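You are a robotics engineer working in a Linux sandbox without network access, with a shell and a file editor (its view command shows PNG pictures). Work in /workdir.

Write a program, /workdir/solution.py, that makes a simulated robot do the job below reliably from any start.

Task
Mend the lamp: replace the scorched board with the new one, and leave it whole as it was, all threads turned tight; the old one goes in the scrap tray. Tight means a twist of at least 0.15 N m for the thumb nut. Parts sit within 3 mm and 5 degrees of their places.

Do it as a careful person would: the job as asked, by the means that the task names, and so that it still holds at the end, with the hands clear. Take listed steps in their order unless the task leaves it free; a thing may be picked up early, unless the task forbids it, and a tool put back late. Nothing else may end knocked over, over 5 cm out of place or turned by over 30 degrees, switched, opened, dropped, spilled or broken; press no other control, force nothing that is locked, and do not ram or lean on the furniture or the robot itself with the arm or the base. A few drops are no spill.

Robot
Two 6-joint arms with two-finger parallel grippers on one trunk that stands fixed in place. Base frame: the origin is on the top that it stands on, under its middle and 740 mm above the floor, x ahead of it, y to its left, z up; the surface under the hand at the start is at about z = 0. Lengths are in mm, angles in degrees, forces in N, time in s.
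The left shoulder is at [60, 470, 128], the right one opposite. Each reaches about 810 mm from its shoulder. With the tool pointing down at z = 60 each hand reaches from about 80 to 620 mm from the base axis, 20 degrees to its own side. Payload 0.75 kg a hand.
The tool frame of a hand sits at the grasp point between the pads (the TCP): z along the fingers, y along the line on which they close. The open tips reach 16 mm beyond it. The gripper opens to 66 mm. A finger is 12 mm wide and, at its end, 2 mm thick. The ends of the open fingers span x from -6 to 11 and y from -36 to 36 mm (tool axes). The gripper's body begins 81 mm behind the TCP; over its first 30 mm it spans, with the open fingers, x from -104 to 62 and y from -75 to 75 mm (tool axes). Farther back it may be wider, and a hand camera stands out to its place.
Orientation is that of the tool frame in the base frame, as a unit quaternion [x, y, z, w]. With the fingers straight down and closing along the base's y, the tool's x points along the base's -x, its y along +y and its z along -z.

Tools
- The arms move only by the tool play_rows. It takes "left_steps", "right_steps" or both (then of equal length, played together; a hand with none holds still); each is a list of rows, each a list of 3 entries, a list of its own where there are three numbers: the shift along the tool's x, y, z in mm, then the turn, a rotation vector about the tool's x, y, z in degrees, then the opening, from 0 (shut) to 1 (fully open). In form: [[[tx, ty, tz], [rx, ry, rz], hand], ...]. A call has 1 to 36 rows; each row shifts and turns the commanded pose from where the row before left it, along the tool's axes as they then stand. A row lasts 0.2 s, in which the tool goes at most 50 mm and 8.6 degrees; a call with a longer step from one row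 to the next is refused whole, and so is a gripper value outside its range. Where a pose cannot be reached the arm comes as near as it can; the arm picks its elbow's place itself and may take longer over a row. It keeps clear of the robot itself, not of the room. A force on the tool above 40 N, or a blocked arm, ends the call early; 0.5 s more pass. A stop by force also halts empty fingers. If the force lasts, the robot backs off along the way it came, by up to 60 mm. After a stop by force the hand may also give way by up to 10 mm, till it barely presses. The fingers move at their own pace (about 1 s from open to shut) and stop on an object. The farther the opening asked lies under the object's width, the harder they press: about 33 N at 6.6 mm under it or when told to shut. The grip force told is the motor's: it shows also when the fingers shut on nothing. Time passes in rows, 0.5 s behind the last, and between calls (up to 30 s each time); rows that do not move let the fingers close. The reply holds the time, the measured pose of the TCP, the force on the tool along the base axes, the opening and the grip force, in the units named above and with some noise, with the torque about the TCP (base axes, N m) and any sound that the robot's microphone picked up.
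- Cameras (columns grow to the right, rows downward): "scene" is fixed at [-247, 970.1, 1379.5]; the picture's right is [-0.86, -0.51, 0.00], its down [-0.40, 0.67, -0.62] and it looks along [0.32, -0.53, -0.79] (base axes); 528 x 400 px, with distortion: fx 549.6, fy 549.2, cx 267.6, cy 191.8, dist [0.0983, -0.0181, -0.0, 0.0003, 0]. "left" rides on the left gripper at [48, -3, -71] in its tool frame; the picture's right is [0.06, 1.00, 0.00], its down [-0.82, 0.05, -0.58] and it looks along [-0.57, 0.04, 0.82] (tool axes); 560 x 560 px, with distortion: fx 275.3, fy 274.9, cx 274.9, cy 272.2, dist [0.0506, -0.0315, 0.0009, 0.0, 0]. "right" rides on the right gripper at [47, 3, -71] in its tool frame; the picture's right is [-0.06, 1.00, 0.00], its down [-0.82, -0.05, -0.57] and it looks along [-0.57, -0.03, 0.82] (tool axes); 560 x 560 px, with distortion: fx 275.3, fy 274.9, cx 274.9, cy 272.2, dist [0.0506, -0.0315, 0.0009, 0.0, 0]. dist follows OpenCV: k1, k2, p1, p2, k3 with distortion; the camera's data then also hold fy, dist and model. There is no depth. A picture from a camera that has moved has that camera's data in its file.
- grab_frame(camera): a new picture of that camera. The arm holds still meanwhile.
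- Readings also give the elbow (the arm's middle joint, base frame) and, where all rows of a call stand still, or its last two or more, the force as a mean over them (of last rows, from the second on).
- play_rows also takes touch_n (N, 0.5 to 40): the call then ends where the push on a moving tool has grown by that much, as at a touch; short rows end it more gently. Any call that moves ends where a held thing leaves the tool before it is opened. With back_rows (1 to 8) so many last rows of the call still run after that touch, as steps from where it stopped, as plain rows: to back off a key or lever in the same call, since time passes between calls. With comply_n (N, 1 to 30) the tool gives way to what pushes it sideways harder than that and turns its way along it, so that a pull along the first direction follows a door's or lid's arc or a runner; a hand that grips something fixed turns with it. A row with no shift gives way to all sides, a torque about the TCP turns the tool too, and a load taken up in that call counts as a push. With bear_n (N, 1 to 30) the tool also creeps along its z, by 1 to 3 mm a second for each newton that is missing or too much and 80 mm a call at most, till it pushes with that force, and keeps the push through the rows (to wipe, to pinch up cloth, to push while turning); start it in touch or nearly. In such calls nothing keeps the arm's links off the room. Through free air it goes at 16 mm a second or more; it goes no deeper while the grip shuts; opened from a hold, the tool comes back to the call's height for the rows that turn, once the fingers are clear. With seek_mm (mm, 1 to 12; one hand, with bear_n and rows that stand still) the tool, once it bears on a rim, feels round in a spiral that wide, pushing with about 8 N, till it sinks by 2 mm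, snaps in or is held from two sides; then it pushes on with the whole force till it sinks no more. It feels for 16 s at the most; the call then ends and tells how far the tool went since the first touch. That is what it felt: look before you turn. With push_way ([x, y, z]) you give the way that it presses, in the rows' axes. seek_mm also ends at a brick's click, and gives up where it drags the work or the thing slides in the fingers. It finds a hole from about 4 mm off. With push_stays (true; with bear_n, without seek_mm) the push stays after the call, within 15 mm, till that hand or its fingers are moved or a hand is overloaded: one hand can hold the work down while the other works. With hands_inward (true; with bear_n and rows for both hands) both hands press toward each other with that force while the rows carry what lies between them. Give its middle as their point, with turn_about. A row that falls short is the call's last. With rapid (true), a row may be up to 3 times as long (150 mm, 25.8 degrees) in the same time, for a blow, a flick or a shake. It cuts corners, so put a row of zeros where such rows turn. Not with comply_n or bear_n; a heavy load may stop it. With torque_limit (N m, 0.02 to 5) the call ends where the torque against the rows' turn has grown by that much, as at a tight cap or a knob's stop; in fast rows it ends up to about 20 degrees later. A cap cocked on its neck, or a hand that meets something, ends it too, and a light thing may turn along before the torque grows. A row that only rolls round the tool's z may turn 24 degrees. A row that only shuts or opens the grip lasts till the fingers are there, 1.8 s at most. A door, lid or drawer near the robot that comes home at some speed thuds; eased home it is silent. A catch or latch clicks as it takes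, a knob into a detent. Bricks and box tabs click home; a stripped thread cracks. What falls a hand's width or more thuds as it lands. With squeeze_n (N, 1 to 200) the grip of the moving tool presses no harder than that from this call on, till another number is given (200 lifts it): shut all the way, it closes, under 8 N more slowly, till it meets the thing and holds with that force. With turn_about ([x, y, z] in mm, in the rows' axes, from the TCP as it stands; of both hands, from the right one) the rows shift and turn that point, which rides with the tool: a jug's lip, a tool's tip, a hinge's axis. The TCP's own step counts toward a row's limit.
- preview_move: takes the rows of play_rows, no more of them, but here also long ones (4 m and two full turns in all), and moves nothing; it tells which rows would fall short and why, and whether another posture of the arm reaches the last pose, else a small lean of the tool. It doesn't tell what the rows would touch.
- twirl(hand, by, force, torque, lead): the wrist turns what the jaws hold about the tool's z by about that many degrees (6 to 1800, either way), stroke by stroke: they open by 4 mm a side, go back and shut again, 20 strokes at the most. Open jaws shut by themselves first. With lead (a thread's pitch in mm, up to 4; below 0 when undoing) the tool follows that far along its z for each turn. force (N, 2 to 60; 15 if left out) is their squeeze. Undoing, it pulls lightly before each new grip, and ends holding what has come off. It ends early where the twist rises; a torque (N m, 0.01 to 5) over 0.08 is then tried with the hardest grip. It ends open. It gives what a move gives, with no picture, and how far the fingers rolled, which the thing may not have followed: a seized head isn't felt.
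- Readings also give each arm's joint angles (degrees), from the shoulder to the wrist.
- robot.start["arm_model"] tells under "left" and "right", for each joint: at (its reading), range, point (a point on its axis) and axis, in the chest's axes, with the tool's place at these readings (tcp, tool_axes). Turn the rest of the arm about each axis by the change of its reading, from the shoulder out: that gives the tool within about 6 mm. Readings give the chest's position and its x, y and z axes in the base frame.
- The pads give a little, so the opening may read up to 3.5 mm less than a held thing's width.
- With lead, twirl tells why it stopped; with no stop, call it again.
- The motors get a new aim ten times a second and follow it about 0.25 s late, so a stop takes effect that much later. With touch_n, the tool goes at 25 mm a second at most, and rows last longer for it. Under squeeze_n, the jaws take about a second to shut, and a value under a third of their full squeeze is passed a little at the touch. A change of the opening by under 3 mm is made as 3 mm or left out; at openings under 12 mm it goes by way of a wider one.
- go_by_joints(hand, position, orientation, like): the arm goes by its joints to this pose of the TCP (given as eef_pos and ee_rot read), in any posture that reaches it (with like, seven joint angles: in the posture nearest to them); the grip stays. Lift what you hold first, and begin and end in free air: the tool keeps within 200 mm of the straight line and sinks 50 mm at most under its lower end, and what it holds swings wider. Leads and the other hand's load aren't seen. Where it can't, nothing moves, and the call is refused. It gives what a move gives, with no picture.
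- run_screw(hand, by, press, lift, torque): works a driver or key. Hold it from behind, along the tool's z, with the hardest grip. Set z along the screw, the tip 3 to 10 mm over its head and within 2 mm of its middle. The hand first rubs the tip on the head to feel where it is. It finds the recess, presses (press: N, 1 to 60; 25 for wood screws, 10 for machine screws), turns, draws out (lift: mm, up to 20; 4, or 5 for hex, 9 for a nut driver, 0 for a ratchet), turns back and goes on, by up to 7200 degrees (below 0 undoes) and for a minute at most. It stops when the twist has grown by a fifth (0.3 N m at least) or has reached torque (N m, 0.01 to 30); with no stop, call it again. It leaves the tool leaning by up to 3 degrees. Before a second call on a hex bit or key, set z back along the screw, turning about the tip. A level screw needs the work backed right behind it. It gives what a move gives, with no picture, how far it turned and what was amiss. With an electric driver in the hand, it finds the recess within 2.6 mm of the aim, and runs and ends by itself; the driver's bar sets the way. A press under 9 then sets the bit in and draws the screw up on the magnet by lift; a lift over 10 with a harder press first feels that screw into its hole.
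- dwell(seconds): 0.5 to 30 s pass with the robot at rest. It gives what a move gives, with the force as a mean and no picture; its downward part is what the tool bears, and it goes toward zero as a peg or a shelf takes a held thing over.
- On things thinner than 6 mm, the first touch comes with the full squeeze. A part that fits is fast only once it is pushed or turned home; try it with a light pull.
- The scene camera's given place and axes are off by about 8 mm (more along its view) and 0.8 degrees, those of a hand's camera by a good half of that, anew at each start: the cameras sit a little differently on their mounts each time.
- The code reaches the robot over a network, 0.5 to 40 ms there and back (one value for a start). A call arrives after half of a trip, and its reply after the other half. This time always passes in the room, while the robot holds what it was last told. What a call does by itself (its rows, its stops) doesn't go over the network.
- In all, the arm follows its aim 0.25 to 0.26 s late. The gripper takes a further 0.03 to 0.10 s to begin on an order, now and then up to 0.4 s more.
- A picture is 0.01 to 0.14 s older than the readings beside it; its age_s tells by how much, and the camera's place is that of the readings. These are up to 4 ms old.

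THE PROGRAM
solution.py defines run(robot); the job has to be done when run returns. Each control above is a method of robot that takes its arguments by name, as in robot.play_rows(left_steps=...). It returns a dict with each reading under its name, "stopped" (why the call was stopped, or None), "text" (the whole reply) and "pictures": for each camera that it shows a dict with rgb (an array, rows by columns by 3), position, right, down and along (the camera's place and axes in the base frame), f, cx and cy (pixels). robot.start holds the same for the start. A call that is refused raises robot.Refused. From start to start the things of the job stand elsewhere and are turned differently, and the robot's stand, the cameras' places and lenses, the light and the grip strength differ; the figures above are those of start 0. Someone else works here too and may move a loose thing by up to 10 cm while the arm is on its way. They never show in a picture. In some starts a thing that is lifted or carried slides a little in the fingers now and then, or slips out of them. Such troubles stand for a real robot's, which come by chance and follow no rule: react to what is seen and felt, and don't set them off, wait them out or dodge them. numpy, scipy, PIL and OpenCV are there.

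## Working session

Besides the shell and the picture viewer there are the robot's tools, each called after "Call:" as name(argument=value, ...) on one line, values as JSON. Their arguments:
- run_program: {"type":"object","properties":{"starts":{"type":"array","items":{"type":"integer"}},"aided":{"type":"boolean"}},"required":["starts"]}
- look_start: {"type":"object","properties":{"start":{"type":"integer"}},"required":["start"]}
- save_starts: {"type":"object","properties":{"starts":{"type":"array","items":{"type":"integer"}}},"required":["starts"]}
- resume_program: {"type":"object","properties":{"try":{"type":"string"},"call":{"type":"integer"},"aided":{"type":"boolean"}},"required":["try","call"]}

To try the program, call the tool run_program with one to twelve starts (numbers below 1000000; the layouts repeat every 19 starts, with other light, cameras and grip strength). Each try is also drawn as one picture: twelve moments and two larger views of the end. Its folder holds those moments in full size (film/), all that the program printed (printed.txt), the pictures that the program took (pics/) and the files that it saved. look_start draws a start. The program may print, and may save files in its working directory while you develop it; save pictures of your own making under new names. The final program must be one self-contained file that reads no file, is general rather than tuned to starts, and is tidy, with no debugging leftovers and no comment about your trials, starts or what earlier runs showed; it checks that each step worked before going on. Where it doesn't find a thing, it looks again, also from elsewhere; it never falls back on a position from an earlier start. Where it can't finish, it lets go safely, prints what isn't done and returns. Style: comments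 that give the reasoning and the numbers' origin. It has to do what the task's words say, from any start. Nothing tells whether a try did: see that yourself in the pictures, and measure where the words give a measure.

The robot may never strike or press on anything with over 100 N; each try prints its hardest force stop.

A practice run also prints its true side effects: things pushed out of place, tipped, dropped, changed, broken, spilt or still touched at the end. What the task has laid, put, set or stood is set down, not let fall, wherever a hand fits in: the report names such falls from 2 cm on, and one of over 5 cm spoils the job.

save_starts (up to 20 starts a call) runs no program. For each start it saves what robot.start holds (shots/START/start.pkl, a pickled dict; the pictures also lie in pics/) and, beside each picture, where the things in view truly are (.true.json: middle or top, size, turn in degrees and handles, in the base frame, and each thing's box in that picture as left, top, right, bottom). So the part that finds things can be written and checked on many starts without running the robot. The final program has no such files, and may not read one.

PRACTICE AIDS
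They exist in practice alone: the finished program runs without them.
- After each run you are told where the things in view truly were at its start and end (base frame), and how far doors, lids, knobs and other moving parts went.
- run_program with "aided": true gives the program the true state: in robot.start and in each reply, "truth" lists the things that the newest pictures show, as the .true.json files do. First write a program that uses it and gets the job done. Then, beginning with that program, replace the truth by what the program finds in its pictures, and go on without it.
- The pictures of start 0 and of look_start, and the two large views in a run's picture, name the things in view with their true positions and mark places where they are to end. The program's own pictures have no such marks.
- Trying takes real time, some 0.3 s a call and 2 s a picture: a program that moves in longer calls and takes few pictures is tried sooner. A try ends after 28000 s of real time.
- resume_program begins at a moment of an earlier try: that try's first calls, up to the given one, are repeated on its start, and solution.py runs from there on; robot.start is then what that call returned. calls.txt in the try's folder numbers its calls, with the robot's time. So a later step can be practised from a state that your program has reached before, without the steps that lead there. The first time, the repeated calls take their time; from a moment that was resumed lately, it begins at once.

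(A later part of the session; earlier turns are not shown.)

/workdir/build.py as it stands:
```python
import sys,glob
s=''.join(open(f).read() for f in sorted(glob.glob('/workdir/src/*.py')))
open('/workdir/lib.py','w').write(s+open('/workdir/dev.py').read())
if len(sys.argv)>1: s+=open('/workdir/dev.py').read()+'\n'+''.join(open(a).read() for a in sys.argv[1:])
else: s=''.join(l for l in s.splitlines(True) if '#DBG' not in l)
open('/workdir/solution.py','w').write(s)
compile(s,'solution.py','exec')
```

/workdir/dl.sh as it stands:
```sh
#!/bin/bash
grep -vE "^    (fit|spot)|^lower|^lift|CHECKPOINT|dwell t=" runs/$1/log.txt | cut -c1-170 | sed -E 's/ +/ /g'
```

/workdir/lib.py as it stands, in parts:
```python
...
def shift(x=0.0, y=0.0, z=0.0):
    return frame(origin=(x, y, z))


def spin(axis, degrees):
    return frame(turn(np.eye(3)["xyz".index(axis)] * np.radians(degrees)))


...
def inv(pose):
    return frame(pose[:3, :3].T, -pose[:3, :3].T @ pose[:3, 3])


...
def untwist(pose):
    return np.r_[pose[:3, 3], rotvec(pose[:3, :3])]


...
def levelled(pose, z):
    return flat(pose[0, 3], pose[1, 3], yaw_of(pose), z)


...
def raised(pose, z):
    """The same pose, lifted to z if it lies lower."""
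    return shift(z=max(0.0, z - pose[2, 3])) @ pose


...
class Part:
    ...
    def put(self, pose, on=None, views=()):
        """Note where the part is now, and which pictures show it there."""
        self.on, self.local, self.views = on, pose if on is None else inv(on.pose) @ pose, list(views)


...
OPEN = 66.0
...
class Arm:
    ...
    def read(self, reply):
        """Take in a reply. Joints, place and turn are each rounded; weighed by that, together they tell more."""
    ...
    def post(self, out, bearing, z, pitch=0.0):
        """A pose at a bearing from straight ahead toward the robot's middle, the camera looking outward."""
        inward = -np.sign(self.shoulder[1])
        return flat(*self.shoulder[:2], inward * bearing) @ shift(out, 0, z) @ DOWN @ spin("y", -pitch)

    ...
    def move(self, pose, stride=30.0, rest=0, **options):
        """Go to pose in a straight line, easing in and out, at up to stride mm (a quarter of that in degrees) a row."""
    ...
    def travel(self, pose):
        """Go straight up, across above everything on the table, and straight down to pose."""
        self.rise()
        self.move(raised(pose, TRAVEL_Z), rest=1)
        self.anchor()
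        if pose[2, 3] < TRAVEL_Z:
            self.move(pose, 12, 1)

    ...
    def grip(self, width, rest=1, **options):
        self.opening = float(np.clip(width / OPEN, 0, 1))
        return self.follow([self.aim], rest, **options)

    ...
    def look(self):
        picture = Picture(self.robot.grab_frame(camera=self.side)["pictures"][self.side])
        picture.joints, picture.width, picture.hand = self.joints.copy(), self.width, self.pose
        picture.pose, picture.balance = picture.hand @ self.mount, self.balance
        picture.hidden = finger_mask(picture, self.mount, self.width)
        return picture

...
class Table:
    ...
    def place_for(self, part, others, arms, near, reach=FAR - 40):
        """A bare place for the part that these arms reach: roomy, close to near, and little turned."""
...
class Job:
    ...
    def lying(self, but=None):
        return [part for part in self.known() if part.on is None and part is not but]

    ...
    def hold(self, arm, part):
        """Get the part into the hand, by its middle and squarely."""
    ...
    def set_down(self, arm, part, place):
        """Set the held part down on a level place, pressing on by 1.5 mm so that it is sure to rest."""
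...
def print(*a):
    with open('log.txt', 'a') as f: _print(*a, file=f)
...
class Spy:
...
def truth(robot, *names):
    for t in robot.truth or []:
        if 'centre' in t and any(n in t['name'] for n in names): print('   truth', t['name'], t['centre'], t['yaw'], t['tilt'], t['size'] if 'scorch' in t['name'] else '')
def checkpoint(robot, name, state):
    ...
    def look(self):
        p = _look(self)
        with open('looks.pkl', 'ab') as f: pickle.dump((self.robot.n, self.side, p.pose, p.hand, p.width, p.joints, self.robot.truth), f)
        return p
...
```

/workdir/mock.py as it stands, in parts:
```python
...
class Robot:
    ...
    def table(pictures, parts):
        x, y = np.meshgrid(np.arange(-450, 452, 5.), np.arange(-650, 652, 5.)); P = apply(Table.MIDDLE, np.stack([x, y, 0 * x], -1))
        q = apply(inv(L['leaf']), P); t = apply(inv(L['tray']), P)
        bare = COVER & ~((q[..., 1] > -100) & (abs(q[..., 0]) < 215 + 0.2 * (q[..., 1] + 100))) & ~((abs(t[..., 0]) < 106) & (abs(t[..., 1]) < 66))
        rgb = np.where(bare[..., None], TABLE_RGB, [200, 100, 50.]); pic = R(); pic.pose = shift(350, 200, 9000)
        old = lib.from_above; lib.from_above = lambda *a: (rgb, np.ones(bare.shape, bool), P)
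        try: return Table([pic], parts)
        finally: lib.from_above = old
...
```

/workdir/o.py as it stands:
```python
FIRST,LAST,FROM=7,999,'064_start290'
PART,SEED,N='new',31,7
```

```bash
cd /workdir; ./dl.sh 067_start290
```

```text
STEP 0 drop new board call 258 t 0
borne [ 0.31 1.92 -0.06 -0.05 -0.02 0.15] [1.8, -2.9, 7.8]
drawn [ 0.27 -3.63 0.03 -0.21 -0.05 -0.17] [0.3, 11.1, 12.4]
DROPPED at [ 97.17 -52.96 91.69 0.4 0.14 -164.87]
 truth new board [265.0, 85.0, 6.0] -83.0 180 
STEP 1 drop new board call 296 t 420
 fallen c308 new board 0.7 312 [274.02 84.67 3.77] 97.1 179.4 12.79s
 truth new board [265.0, 85.0, 6.0] -83.0 180 
borne [-2.32 3.22 -0.16 1.3 0.66 -0.04] [0.6, -0.2, 8.7]
drawn [-3.32 -0.07 0.07 0.56 0.34 -0.32] [-7.5, 13.7, 8.5]
DROPPED at [-8.31 20.24 94.95 -0.44 0.34 6.32]
 truth new board [395.0, 198.0, 38.0] 85.0 0 
STEP 2 drop new board call 380 t 570
 fallen c392 new board 0.92 1040 [402.98 198.37 36.5 ] 85.1 1.3 13.49s
 truth new board [395.0, 198.0, 38.0] 85.0 0 
DROPPED at [-107.74 -39.1 93.91 -0.07 0.04 -150.91]
 truth new board [314.0, 281.0, 6.0] 81.0 0 
STEP 3 drop new board call 418 t 630
borne [-2.62 1.89 -0.28 0.24 0.48 0.07] [-0.6, 1.0, 15.2]
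drawn [-8.02 0.92 -0.43 0.87 1.58 -0.31] [7.8, -2.4, 11.6]
DROPPED at [ -46.52 10.32 93.22 -0.06 0.04 -149.96]
 truth new board [390.0, 230.0, 43.0] 123.0 12 
STEP 4 drop new board call 461 t 686
 fallen c473 new board 0.88 1049 [398.18 231.47 42.38] 123.0 10.8 12.65s
 truth new board [390.0, 230.0, 43.0] 123.0 12 
DROPPED at [ 49.49 -34.25 92.9 0.05 0.02 -168.65]
 truth new board [333.0, 145.0, 38.0] 95.0 0 
STEP 5 drop new board call 495 t 741
 fallen c507 new board 0.88 1030 [341.61 145.17 36.15] 94.9 1.1 12.49s
 truth new board [333.0, 145.0, 38.0] 95.0 0 
DROPPED at [-95.62 -26.29 94.03 0.09 0.09 165.44]
 truth new board [357.0, 288.0, 38.0] 69.0 0 
STEP 6 drop new board call 547 t 822
 fallen c559 new board 0.96 1106 [365.21 288.6 36.56] 69.2 1.6 12.65s
 truth new board [357.0, 288.0, 38.0] 69.0 0 
DROPPED at [-115.69 39.59 93.74 0.19 0.28 169.4 ]
 truth new board [447.0, 290.0, 6.0] 97.0 0 
STEP 7 drop new board call 599 t 904
borne [-3.97 1.39 -0.62 0.61 1.27 -0.13] [0.9, -1.4, 7.1]
drawn [-3.44 -3.38 -0.31 0.12 0.64 -0.51] [-10.2, 6.6, 8.0]
The lamp is mended.
END call 666 t 993.8
```

```bash
cd /workdir; cat > drop3.py <<'E'
def steps(self):
    rng = np.random.default_rng(SEED); arm = self.left
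    def drop(i, part):
        print('STEP', i, 'drop', part.name, 'call', arm.robot.n, 't', round(arm.robot.t))
        self.hold(arm, part)
        place = self.table.place_for(part, self.lying(), [arm], arm.post(330, 40, 0))
        if i == N: return self.set_down(arm, part, place)
        pose = place @ shift(z=rng.uniform(35, 60)) @ spin('x', rng.choice([-1, 1]) * rng.uniform(45, 58))
        poses = [pose @ spin('z', a) @ inv(part.local) for a in (0, 180)]
        pose = min(poses, key=arm.roll_for)
        arm.travel(raised(pose, 160)); arm.move(pose, 10, 1)
        pose = part.pose; arm.grip(OPEN); part.put(levelled(pose, 0)); arm.read(arm.robot.dwell(seconds=1.5))
        arm.move(shift(z=90) @ arm.aimed, 10, 1)
        arm.look(); checkpoint(arm.robot, str(100 + i), self)
        print('DROPPED at', untwist(pose) * D); truth(arm.robot, part.name)
    return [('drop %d' % i, lambda i=i: drop(i, getattr(self, PART))) for i in range(N + 1)]
Job.steps = steps
E
echo "FIRST,LAST,FROM=7,999,'064_start290'
PART,SEED,N='new',5,6" > o.py; python3 build.py full.py o.py drop3.py
```

```text
(no output)
```

Call:
resume_program(try="064_start290", call=258, aided=true)

```text
start 290: the program ran to its end; ended at 611 s after 180 calls; force stops 0; side effects: none; picture: runs/068_start290/film.png
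truly, at the start (base frame, mm): lamp case middle [372.0, 190.0, 33.0], turned -97.0 degrees; new board middle [78.0, 339.0, 6.0], turned -169.0 degrees; lamp reflector middle [372.0, 190.0, 41.0], turned -97.0 degrees; lamp lens middle [372.0, 190.0, 57.0], turned -97.0 degrees; thumb nut middle [384.0, 292.0, 63.0], turned -97.0 degrees; thumb nut middle [360.0, 87.0, 63.0], turned -97.0 degrees; scrap tray top [182.0, 116.0, 4.0], turned 99.0 degrees
truly, at the end (base frame, mm): lamp case middle [371.0, 190.0, 33.0], turned -97.0 degrees; new board middle [532.0, 348.0, 6.0], turned 42.0 degrees; lamp reflector middle [263.0, 369.0, 9.0], turned 53.0 degrees; lamp lens middle [433.0, 477.0, 8.0], turned 83.0 degrees; thumb nut middle [323.0, 598.0, 8.0], turned -160.0 degrees; thumb nut middle [343.0, 528.0, 8.0], turned -121.0 degrees; scorched board middle [181.0, 117.0, 10.0], turned -81.0 degrees; scrap tray top [182.0, 116.0, 4.0], turned 99.0 degrees; leaflet middle [573.0, 25.0, 133.0], turned -94.0 degrees; scrap tray middle [182.0, 116.0, 14.0], turned 99.0 degrees
```

```bash
cd /workdir; ./dl.sh 068_start290
```

```text
STEP 0 drop new board call 258 t 0
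borne [0.54 2.22 0.03 0.59 0.17 0.07] [0.7, 0.9, 8.4]
drawn [ 0.05 -2.38 -0.08 -0.24 0.05 0. ] [0.1, 7.8, 7.2]
DROPPED at [ 550.49 341.52 53.74 10.81 -70.74 -148.29]
 truth new board [539.0, 341.0, 6.0] 15.0 0 
STEP 1 drop new board call 295 t 424
DROPPED at [ 549.44 340.76 41.16 15.65 -58.68 -139.98]
 truth new board [540.0, 338.0, 6.0] 35.0 0 
STEP 2 drop new board call 317 t 454
DROPPED at [ 550.23 351.8 44.1 18.2 -56.14 -134.87]
 truth new board [539.0, 351.0, 6.0] 33.0 0 
STEP 3 drop new board call 336 t 480
DROPPED at [ 496.4 355. 89.93 -18.77 52.73 -139.79]
 truth new board [499.0, 335.0, 6.0] 48.0 0 
STEP 4 drop new board call 354 t 502
DROPPED at [ 540.19 360.56 51.15 25.56 -57.31 -121.93]
 truth new board [546.0, 346.0, 6.0] 49.0 0 
STEP 5 drop new board call 381 t 541
 [call 404] heard: thud
DROPPED at [ 497.74 353.13 106.91 -19.43 37.98 -127.76]
 truth new board [502.0, 332.0, 6.0] 42.0 0 
STEP 6 drop new board call 407 t 574
The lamp is mended.
END call 438 t 610.6
```

```bash
cd /workdir && sed -i 's/rng.uniform(35, 60)/rng.uniform(62, 75)/; s/rng.uniform(45, 58)/rng.uniform(66, 80)/; s/arm.post(330, 40, 0))/arm.post(330, 40, 0))\n        place = flat(*SPOT)/' drop3.py && python3 - <<'E'
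import pickle
E
echo "FIRST,LAST,FROM=7,999,'064_start290'
PART,SEED,N,SPOT='new',6,6,(130,240,90)" > o.py; python3 build.py full.py o.py drop3.py; cat drop3.py | head -12
```

```text
def steps(self):
    rng = np.random.default_rng(SEED); arm = self.left
    def drop(i, part):
        print('STEP', i, 'drop', part.name, 'call', arm.robot.n, 't', round(arm.robot.t))
        self.hold(arm, part)
        place = self.table.place_for(part, self.lying(), [arm], arm.post(330, 40, 0))
        place = flat(*SPOT)
        if i == N: return self.set_down(arm, part, place)
        pose = place @ shift(z=rng.uniform(62, 75)) @ spin('x', rng.choice([-1, 1]) * rng.uniform(66, 80))
        poses = [pose @ spin('z', a) @ inv(part.local) for a in (0, 180)]
        pose = min(poses, key=arm.roll_for)
        arm.travel(raised(pose, 160)); arm.move(pose, 10, 1)
```

View /workdir/runs/068_start290/film.png

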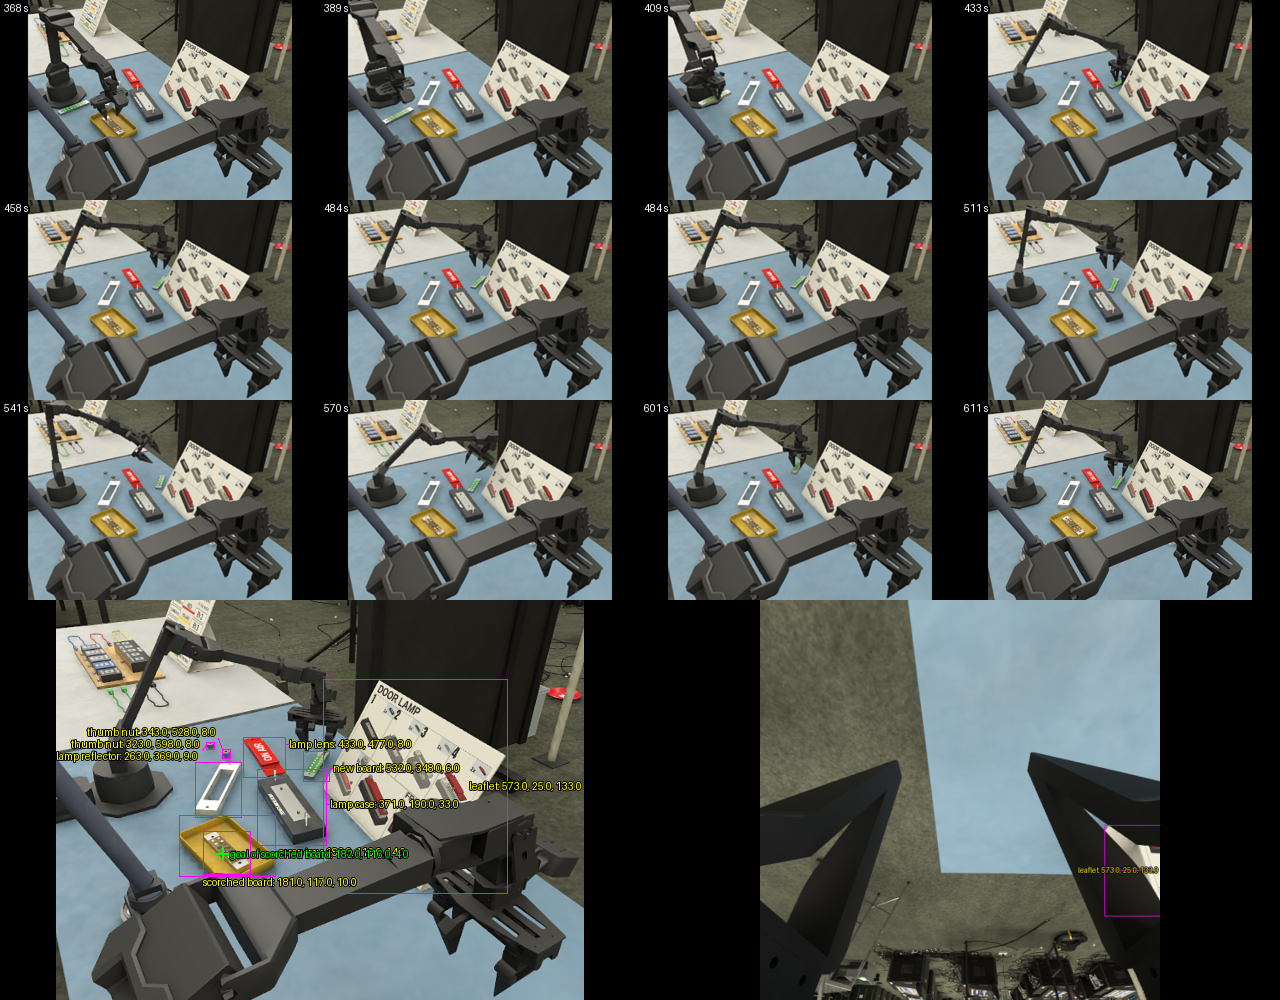

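```bash
cd /workdir && echo "FIRST,LAST,FROM=2,999,'064_start290'
PART,SEED,N,SPOT='new',6,6,(380,480,0)" > o.py; python3 build.py full.py o.py drop3.py; grep "CHECKPOINT [12] " runs/064_start290/log.txt
```

```text
CHECKPOINT 1 call 33 t 52.1
CHECKPOINT 2 call 34 t 59.4
```

Call:
resume_program(try="064_start290", call=34, aided=true)

```text
start 290: the program ran to its end; ended at 631 s after 335 calls; force stops 0; side effects: none; picture: runs/069_start290/film.png
truly, at the start (base frame, mm): lamp case middle [372.0, 190.0, 33.0], turned -97.0 degrees; new board middle [78.0, 339.0, 6.0], turned -169.0 degrees; lamp reflector middle [372.0, 190.0, 41.0], turned -97.0 degrees; lamp lens middle [372.0, 190.0, 57.0], turned -97.0 degrees; thumb nut middle [384.0, 292.0, 63.0], turned -97.0 degrees; thumb nut middle [360.0, 87.0, 63.0], turned -97.0 degrees; scrap tray top [182.0, 116.0, 4.0], turned 99.0 degrees
truly, at the end (base frame, mm): lamp case middle [372.0, 190.0, 33.0], turned -97.0 degrees; new board middle [374.0, 478.0, 6.0], turned 179.0 degrees; lamp reflector middle [372.0, 190.0, 41.0], turned -97.0 degrees; lamp lens middle [372.0, 190.0, 57.0], turned -97.0 degrees; thumb nut middle [384.0, 292.0, 63.0], turned -97.0 degrees; thumb nut middle [360.0, 87.0, 63.0], turned -97.0 degrees; scrap tray top [182.0, 116.0, 4.0], turned 99.0 degrees; scrap tray middle [182.0, 116.0, 14.0], turned 99.0 degrees
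```

```bash
cd /workdir; ./dl.sh 069_start290
```

```text
STEP 0 drop new board call 34 t 0
borne [-1.3 1.93 0.09 0.07 -0.05 0.3 ] [0.6, -1.0, 15.5]
drawn [-0.81 -3.48 0.15 -0.29 -0.11 -0.19] [0.1, 10.5, 11.7]
DROPPED at [ 380.68 479.17 67.46 -0.22 104.23 -146.71]
 truth new board [372.0, 478.0, 6.0] 18.0 0 
STEP 1 drop new board call 71 t 116
DROPPED at [ 380.97 480.83 65.09 -0.58 -114.66 -138.56]
 truth new board [374.0, 488.0, 137.0] -1.0 79 
STEP 2 drop new board call 99 t 155
 [call 101] heard: thud
DROPPED at [ 378.6 479.38 68.14 -0.51 -103.49 -147.29]
 truth new board [375.0, 502.0, 6.0] -16.0 180 
STEP 3 drop new board call 126 t 192
 fallen c138 new board 0.94 364 [382.87 504.02 3.7 ] 164.4 179.7 15.03s
 truth new board [375.0, 502.0, 6.0] -16.0 180 
DROPPED at [379.38 479.39 69.29 67.13 0.27 -0.11]
 truth new board [378.0, 476.0, 6.0] 167.0 0 
STEP 4 drop new board call 199 t 326
DROPPED at [379.98 479.15 60.06 65.7 0.26 -0.18]
 truth new board [374.0, 461.0, 6.0] 180.0 180 
STEP 5 drop new board call 226 t 364
 fallen c238 new board 0.83 329 [381.47 462.09 4.09] -0.2 179.7 15.00s
 truth new board [374.0, 461.0, 6.0] 180.0 180 
DROPPED at [380.9 478.79 73.25 77.23 0.26 -0.34]
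 truth new board [373.0, 467.0, 145.0] 0.0 78 
STEP 6 drop new board call 295 t 496
 fallen c307 new board 0.94 350 [380.91 551.06 3.55] 8.0 179.7 14.92s
 truth new board [373.0, 469.0, 156.0] 0.0 78 
The lamp is mended.
END call 369 t 631.0
```

```bash
cd /workdir && cp -r src old/src_ctx11 && python3 build.py && awk 'length>120' solution.py; wc -l solution.py; grep -n "print(" solution.py; python3 -m pyflakes solution.py 2>&1 | head; python3 -c "import ast;ast.parse(open('solution.py').read())"; grep -nE "open\(|pickle|truth|DBG" solution.py; md5sum solution.py
```

```text
1728 solution.py
1721:            print("Could not %s: %s." % (name, mishap))
1726:        print("Not done: " + "; ".join(name for name, _ in steps) + ".")
1728:        print("The lamp is mended.")
python3.13: No module named pyflakes
8a5ce35d3f0c3bc0f6c19452fde6b3c8  solution.py
```

Call:
run_program(starts=[298,299,300,301,302,303,304,305,306,307,308,309])

```text
start 298: the program ran to its end; ended at 909 s after 680 calls; force stops 0; side effects: none; picture: runs/070_start298/film.png
truly, at the start (base frame, mm): lamp case middle [311.0, 41.0, 33.0], turned -68.0 degrees; new board middle [298.0, 317.0, 6.0], turned -124.0 degrees; lamp reflector middle [311.0, 41.0, 41.0], turned -68.0 degrees; lamp lens middle [311.0, 41.0, 57.0], turned -68.0 degrees; thumb nut middle [272.0, 137.0, 63.0], turned -68.0 degrees; thumb nut middle [349.0, -54.0, 63.0], turned -68.0 degrees; scrap tray top [235.0, -251.0, 4.0], turned -128.0 degrees; scrap tray middle [235.0, -251.0, 14.0], turned -128.0 degrees; leaflet middle [620.0, -18.0, 133.0], turned -73.0 degrees
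truly, at the end (base frame, mm): lamp case middle [311.0, 41.0, 33.0], turned -69.0 degrees; lamp reflector middle [310.0, 41.0, 41.0], turned -68.0 degrees; lamp lens middle [310.0, 41.0, 57.0], turned -69.0 degrees; thumb nut middle [273.0, 137.0, 63.0], turned 156.0 degrees; thumb nut middle [348.0, -55.0, 63.0], turned 178.0 degrees; scorched board middle [235.0, -251.0, 10.0], turned -128.0 degrees; scrap tray top [235.0, -251.0, 4.0], turned -128.0 degrees; scrap tray middle [235.0, -251.0, 14.0], turned -128.0 degrees
The lamp is mended.

start 299: the program ran to its end; ended at 845 s after 605 calls; force stops 0; side effects: none; picture: runs/070_start299/film.png
truly, at the start (base frame, mm): lamp case middle [188.0, 87.0, 33.0], turned -93.0 degrees; new board middle [302.0, 322.0, 6.0], turned 145.0 degrees; lamp reflector middle [188.0, 87.0, 41.0], turned -93.0 degrees; lamp lens middle [188.0, 87.0, 57.0], turned -93.0 degrees; thumb nut middle [193.0, 189.0, 63.0], turned -93.0 degrees; thumb nut middle [183.0, -16.0, 63.0], turned -93.0 degrees; scrap tray top [211.0, -201.0, 4.0], turned -70.0 degrees; leaflet middle [504.0, 151.0, 133.0], turned -90.0 degrees; scrap tray middle [211.0, -201.0, 14.0], turned -70.0 degrees
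truly, at the end (base frame, mm): lamp case middle [184.0, 89.0, 33.0], turned -95.0 degrees; lamp reflector middle [185.0, 88.0, 41.0], turned -95.0 degrees; lamp lens middle [184.0, 88.0, 57.0], turned -95.0 degrees; thumb nut middle [192.0, 191.0, 63.0], turned 141.0 degrees; thumb nut middle [175.0, -14.0, 63.0], turned 134.0 degrees; scorched board middle [210.0, -201.0, 10.0], turned -70.0 degrees; scrap tray top [211.0, -201.0, 4.0], turned -70.0 degrees; scrap tray middle [211.0, -201.0, 14.0], turned -70.0 degrees; leaflet middle [504.0, 151.0, 133.0], turned -90.0 degrees
The lamp is mended.

start 300: the program ran to its end; ended at 869 s after 629 calls; force stops 0; side effects: none; picture: runs/070_start300/film.png
truly, at the start (base frame, mm): lamp case middle [310.0, 136.0, 33.0], turned -119.0 degrees; new board middle [294.0, 376.0, 6.0], turned 120.0 degrees; lamp reflector middle [310.0, 136.0, 41.0], turned -119.0 degrees; lamp lens middle [310.0, 136.0, 57.0], turned -119.0 degrees; thumb nut middle [359.0, 226.0, 63.0], turned -119.0 degrees; thumb nut middle [260.0, 45.0, 63.0], turned -119.0 degrees; scrap tray top [250.0, -208.0, 4.0], turned -110.0 degrees; scrap tray middle [250.0, -208.0, 14.0], turned -110.0 degrees; leaflet middle [583.0, 94.0, 133.0], turned -77.0 degrees
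truly, at the end (base frame, mm): lamp case middle [303.0, 141.0, 33.0], turned -119.0 degrees; lamp reflector middle [303.0, 141.0, 41.0], turned -119.0 degrees; lamp lens middle [303.0, 142.0, 57.0], turned -119.0 degrees; thumb nut middle [352.0, 232.0, 63.0], turned 123.0 degrees; thumb nut middle [253.0, 51.0, 63.0], turned 102.0 degrees; scorched board middle [250.0, -209.0, 10.0], turned 71.0 degrees; scrap tray top [250.0, -208.0, 4.0], turned -110.0 degrees; scrap tray middle [250.0, -208.0, 14.0], turned -110.0 degrees
The lamp is mended.

start 301: the program ran to its end; ended at 845 s after 627 calls; force stops 0; side effects: none; picture: runs/070_start301/film.png
truly, at the start (base frame, mm): lamp case middle [245.0, 94.0, 33.0], turned -86.0 degrees; new board middle [273.0, 347.0, 6.0], turned 63.0 degrees; lamp reflector middle [245.0, 94.0, 41.0], turned -86.0 degrees; lamp lens middle [245.0, 94.0, 57.0], turned -86.0 degrees; thumb nut middle [238.0, 197.0, 63.0], turned -86.0 degrees; thumb nut middle [252.0, -8.0, 63.0], turned -86.0 degrees; scrap tray top [252.0, -185.0, 4.0], turned -27.0 degrees; scrap tray middle [252.0, -185.0, 14.0], turned -27.0 degrees; leaflet middle [599.0, 28.0, 133.0], turned -95.0 degrees
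truly, at the end (base frame, mm): lamp case middle [239.0, 96.0, 33.0], turned -89.0 degrees; lamp reflector middle [238.0, 97.0, 41.0], turned -89.0 degrees; lamp lens middle [238.0, 97.0, 57.0], turned -89.0 degrees; thumb nut middle [236.0, 199.0, 63.0], turned 148.0 degrees; thumb nut middle [241.0, -7.0, 63.0], turned 162.0 degrees; scorched board middle [252.0, -184.0, 10.0], turned 152.0 degrees; scrap tray top [252.0, -185.0, 4.0], turned -27.0 degrees; scrap tray middle [252.0, -185.0, 14.0], turned -27.0 degrees
The lamp is mended.

start 302: the program ran to its end; ended at 986 s after 750 calls; force stops 0; side effects: none; picture: runs/070_start302/film.png
truly, at the start (base frame, mm): lamp case middle [301.0, 63.0, 33.0], turned -84.0 degrees; new board middle [215.0, 341.0, 6.0], turned 103.0 degrees; lamp reflector middle [301.0, 63.0, 41.0], turned -84.0 degrees; lamp lens middle [301.0, 63.0, 57.0], turned -84.0 degrees; thumb nut middle [290.0, 166.0, 63.0], turned -84.0 degrees; thumb nut middle [311.0, -39.0, 63.0], turned -84.0 degrees; scrap tray top [282.0, -221.0, 4.0], turned -111.0 degrees; scrap tray middle [282.0, -221.0, 14.0], turned -111.0 degrees; leaflet middle [551.0, 177.0, 133.0], turned -88.0 degrees
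truly, at the end (base frame, mm): lamp case middle [301.0, 63.0, 33.0], turned -83.0 degrees; lamp reflector middle [301.0, 63.0, 41.0], turned -84.0 degrees; lamp lens middle [300.0, 62.0, 57.0], turned -83.0 degrees; thumb nut middle [289.0, 165.0, 63.0], turned 156.0 degrees; thumb nut middle [313.0, -39.0, 63.0], turned 157.0 degrees; scorched board middle [282.0, -220.0, 10.0], turned -112.0 degrees; scrap tray top [282.0, -221.0, 4.0], turned -111.0 degrees; scrap tray middle [282.0, -221.0, 14.0], turned -111.0 degrees; leaflet middle [551.0, 177.0, 133.0], turned -88.0 degrees
Could not turn the second nut tight: the second nut does not go on.
Could not turn the second nut tight: the second nut does not go on.
The lamp is mended.

start 303: the program ran to its end; ended at 891 s after 635 calls; force stops 0; side effects: none; picture: runs/070_start303/film.png
truly, at the start (base frame, mm): lamp case middle [276.0, 182.0, 33.0], turned -93.0 degrees; new board middle [400.0, 254.0, 6.0], turned -71.0 degrees; lamp reflector middle [276.0, 182.0, 41.0], turned -93.0 degrees; lamp lens middle [276.0, 182.0, 57.0], turned -93.0 degrees; thumb nut middle [281.0, 285.0, 63.0], turned -93.0 degrees; thumb nut middle [272.0, 79.0, 63.0], turned -93.0 degrees; scrap tray top [288.0, -112.0, 4.0], turned -108.0 degrees; scrap tray middle [288.0, -112.0, 14.0], turned -108.0 degrees
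truly, at the end (base frame, mm): lamp case middle [271.0, 183.0, 33.0], turned -94.0 degrees; lamp reflector middle [272.0, 183.0, 41.0], turned -94.0 degrees; lamp lens middle [272.0, 183.0, 57.0], turned -94.0 degrees; thumb nut middle [278.0, 286.0, 63.0], turned 138.0 degrees; thumb nut middle [265.0, 80.0, 63.0], turned 117.0 degrees; scorched board middle [287.0, -112.0, 10.0], turned -108.0 degrees; scrap tray top [288.0, -112.0, 4.0], turned -108.0 degrees; scrap tray middle [288.0, -112.0, 14.0], turned -108.0 degrees
Could not take off the reflector: stopped in row 7 (left hand): the held thing left the tool; the commanded pose is now the measured one.
The lamp is mended.

start 304: the program ran to its end; ended at 891 s after 661 calls; force stops 0; side effects: none; picture: runs/070_start304/film.png
truly, at the start (base frame, mm): lamp case middle [359.0, 108.0, 33.0], turned -120.0 degrees; new board middle [205.0, 326.0, 6.0], turned 113.0 degrees; lamp reflector middle [359.0, 108.0, 41.0], turned -120.0 degrees; lamp lens middle [359.0, 108.0, 57.0], turned -120.0 degrees; thumb nut middle [411.0, 197.0, 63.0], turned -120.0 degrees; thumb nut middle [306.0, 19.0, 63.0], turned -120.0 degrees; scrap tray top [315.0, -210.0, 4.0], turned -109.0 degrees; scrap tray middle [315.0, -210.0, 14.0], turned -109.0 degrees; leaflet middle [613.0, 164.0, 133.0], turned -91.0 degrees
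truly, at the end (base frame, mm): lamp case middle [351.0, 113.0, 33.0], turned -120.0 degrees; lamp reflector middle [352.0, 114.0, 41.0], turned -120.0 degrees; lamp lens middle [351.0, 114.0, 57.0], turned -120.0 degrees; thumb nut middle [402.0, 203.0, 63.0], turned 136.0 degrees; thumb nut middle [300.0, 24.0, 63.0], turned 104.0 degrees; scorched board middle [310.0, -209.0, 10.0], turned -109.0 degrees; scrap tray top [310.0, -209.0, 4.0], turned -109.0 degrees; scrap tray middle [310.0, -209.0, 14.0], turned -109.0 degrees
The lamp is mended.

start 305: the program ran to its end; ended at 932 s after 686 calls; force stops 0; side effects: none; picture: runs/070_start305/film.png
truly, at the start (base frame, mm): lamp case middle [364.0, 79.0, 33.0], turned -80.0 degrees; new board middle [89.0, 235.0, 6.0], turned 179.0 degrees; lamp reflector middle [364.0, 79.0, 41.0], turned -80.0 degrees; lamp lens middle [364.0, 79.0, 57.0], turned -80.0 degrees; thumb nut middle [346.0, 181.0, 63.0], turned -80.0 degrees; thumb nut middle [381.0, -22.0, 63.0], turned -80.0 degrees; scrap tray top [335.0, -208.0, 4.0], turned -144.0 degrees; scrap tray middle [335.0, -208.0, 14.0], turned -144.0 degrees; leaflet middle [576.0, -14.0, 133.0], turned -89.0 degrees
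truly, at the end (base frame, mm): lamp case middle [360.0, 79.0, 33.0], turned -80.0 degrees; lamp reflector middle [360.0, 79.0, 41.0], turned -81.0 degrees; lamp lens middle [360.0, 79.0, 57.0], turned -80.0 degrees; thumb nut middle [343.0, 181.0, 63.0], turned 145.0 degrees; thumb nut middle [377.0, -22.0, 63.0], turned 137.0 degrees; scorched board middle [333.0, -204.0, 10.0], turned -144.0 degrees; scrap tray top [333.0, -204.0, 4.0], turned -144.0 degrees; scrap tray middle [333.0, -204.0, 14.0], turned -144.0 degrees
The lamp is mended.

start 306: the program ran to its end; ended at 910 s after 685 calls; force stops 0; side effects: none; picture: runs/070_start306/film.png
truly, at the start (base frame, mm): lamp case middle [428.0, 71.0, 33.0], turned -92.0 degrees; new board middle [265.0, 222.0, 6.0], turned -128.0 degrees; lamp reflector middle [428.0, 71.0, 41.0], turned -92.0 degrees; lamp lens middle [428.0, 71.0, 57.0], turned -92.0 degrees; thumb nut middle [432.0, 174.0, 63.0], turned -92.0 degrees; thumb nut middle [424.0, -32.0, 63.0], turned -92.0 degrees; scrap tray top [213.0, -181.0, 4.0], turned 77.0 degrees; scrap tray middle [213.0, -181.0, 14.0], turned 77.0 degrees; leaflet middle [651.0, -200.0, 133.0], turned -88.0 degrees
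truly, at the end (base frame, mm): lamp case middle [432.0, 74.0, 33.0], turned -91.0 degrees; lamp reflector middle [433.0, 73.0, 41.0], turned -91.0 degrees; lamp lens middle [432.0, 74.0, 57.0], turned -91.0 degrees; thumb nut middle [434.0, 177.0, 63.0], turned 130.0 degrees; thumb nut middle [430.0, -29.0, 63.0], turned 128.0 degrees; scorched board middle [213.0, -180.0, 10.0], turned -104.0 degrees; scrap tray top [213.0, -181.0, 4.0], turned 77.0 degrees; scrap tray middle [213.0, -181.0, 14.0], turned 77.0 degrees
The lamp is mended.

start 307: the program ran to its end; ended at 825 s after 625 calls; force stops 0; side effects: none; picture: runs/070_start307/film.png
truly, at the start (base frame, mm): lamp case middle [247.0, 159.0, 33.0], turned -164.0 degrees; new board middle [346.0, 307.0, 6.0], turned -42.0 degrees; lamp reflector middle [247.0, 159.0, 41.0], turned -164.0 degrees; lamp lens middle [247.0, 159.0, 57.0], turned -164.0 degrees; thumb nut middle [345.0, 188.0, 63.0], turned -164.0 degrees; thumb nut middle [148.0, 131.0, 63.0], turned -164.0 degrees; scrap tray top [289.0, -184.0, 4.0], turned -81.0 degrees; scrap tray middle [289.0, -184.0, 14.0], turned -81.0 degrees; leaflet middle [598.0, 179.0, 133.0], turned -100.0 degrees
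truly, at the end (base frame, mm): lamp case middle [244.0, 166.0, 33.0], turned -163.0 degrees; lamp reflector middle [244.0, 166.0, 41.0], turned -163.0 degrees; lamp lens middle [245.0, 166.0, 57.0], turned -163.0 degrees; thumb nut middle [343.0, 196.0, 63.0], turned 61.0 degrees; thumb nut middle [145.0, 137.0, 63.0], turned 80.0 degrees; scorched board middle [284.0, -185.0, 10.0], turned -80.0 degrees; scrap tray top [284.0, -185.0, 4.0], turned -81.0 degrees; scrap tray middle [284.0, -185.0, 14.0], turned -81.0 degrees
The lamp is mended.

start 308: the program ran to its end; ended at 875 s after 656 calls; force stops 0; side effects: none; picture: runs/070_start308/film.png
truly, at the start (base frame, mm): lamp case middle [337.0, 148.0, 33.0], turned -78.0 degrees; new board middle [204.0, 23.0, 6.0], turned 75.0 degrees; lamp reflector middle [337.0, 148.0, 41.0], turned -78.0 degrees; lamp lens middle [337.0, 148.0, 57.0], turned -78.0 degrees; thumb nut middle [316.0, 249.0, 63.0], turned -78.0 degrees; thumb nut middle [357.0, 47.0, 63.0], turned -78.0 degrees; scrap tray top [289.0, -267.0, 4.0], turned -82.0 degrees; leaflet middle [565.0, 26.0, 133.0], turned -94.0 degrees; scrap tray middle [289.0, -267.0, 14.0], turned -82.0 degrees
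truly, at the end (base frame, mm): lamp case middle [325.0, 149.0, 33.0], turned -82.0 degrees; lamp reflector middle [325.0, 150.0, 41.0], turned -82.0 degrees; lamp lens middle [325.0, 150.0, 57.0], turned -82.0 degrees; thumb nut middle [311.0, 251.0, 63.0], turned 147.0 degrees; thumb nut middle [339.0, 47.0, 63.0], turned 144.0 degrees; scorched board middle [292.0, -267.0, 10.0], turned -82.0 degrees; scrap tray top [293.0, -266.0, 4.0], turned -82.0 degrees; scrap tray middle [293.0, -266.0, 14.0], turned -82.0 degrees
The lamp is mended.

start 309: the program ran to its end; ended at 806 s after 589 calls; force stops 0; side effects: none; picture: runs/070_start309/film.png
truly, at the start (base frame, mm): lamp case middle [372.0, 190.0, 33.0], turned -97.0 degrees; new board middle [78.0, 339.0, 6.0], turned -169.0 degrees; lamp reflector middle [372.0, 190.0, 41.0], turned -97.0 degrees; lamp lens middle [372.0, 190.0, 57.0], turned -97.0 degrees; thumb nut middle [384.0, 292.0, 63.0], turned -97.0 degrees; thumb nut middle [360.0, 87.0, 63.0], turned -97.0 degrees; scrap tray top [182.0, 116.0, 4.0], turned 99.0 degrees
truly, at the end (base frame, mm): lamp case middle [364.0, 192.0, 33.0], turned -98.0 degrees; lamp reflector middle [365.0, 192.0, 41.0], turned -98.0 degrees; lamp lens middle [365.0, 192.0, 57.0], turned -98.0 degrees; thumb nut middle [379.0, 294.0, 63.0], turned 124.0 degrees; thumb nut middle [349.0, 90.0, 63.0], turned 136.0 degrees; scorched board middle [181.0, 117.0, 10.0], turned -81.0 degrees; scrap tray top [182.0, 116.0, 4.0], turned 99.0 degrees; scrap tray middle [182.0, 116.0, 14.0], turned 99.0 degrees
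The lamp is mended.
```

```bash
cd /workdir; cp solution.py old/solution_070.py; md5sum solution.py; tail -n 5 runs/070_*/printed.txt | head -60; ls runs/070_start302 runs/070_start302/film
```

```text
8a5ce35d3f0c3bc0f6c19452fde6b3c8  solution.py
==> runs/070_start298/printed.txt <==
The lamp is mended.

==> runs/070_start299/printed.txt <==
The lamp is mended.

==> runs/070_start300/printed.txt <==
The lamp is mended.

==> runs/070_start301/printed.txt <==
The lamp is mended.

==> runs/070_start302/printed.txt <==
Could not turn the second nut tight: the second nut does not go on.
Could not turn the second nut tight: the second nut does not go on.
The lamp is mended.

==> runs/070_start303/printed.txt <==
Could not take off the reflector: stopped in row 7 (left hand): the held thing left the tool; the commanded pose is now the measured one.
The lamp is mended.

==> runs/070_start304/printed.txt <==
The lamp is mended.

==> runs/070_start305/printed.txt <==
The lamp is mended.

==> runs/070_start306/printed.txt <==
The lamp is mended.

==> runs/070_start307/printed.txt <==
The lamp is mended.

==> runs/070_start308/printed.txt <==
The lamp is mended.

==> runs/070_start309/printed.txt <==
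The lamp is mended.
runs/070_start302:
calls.txt
film
film.png
pics
printed.txt
solution.py

runs/070_start302/film:
00_0s.png
01_47s.png
02_84s.png
03_120s.png
04_172s.png
05_245s.png
06_342s.png
07_469s.png
08_646s.png
09_754s.png
10_881s.png
11_986s.png
```

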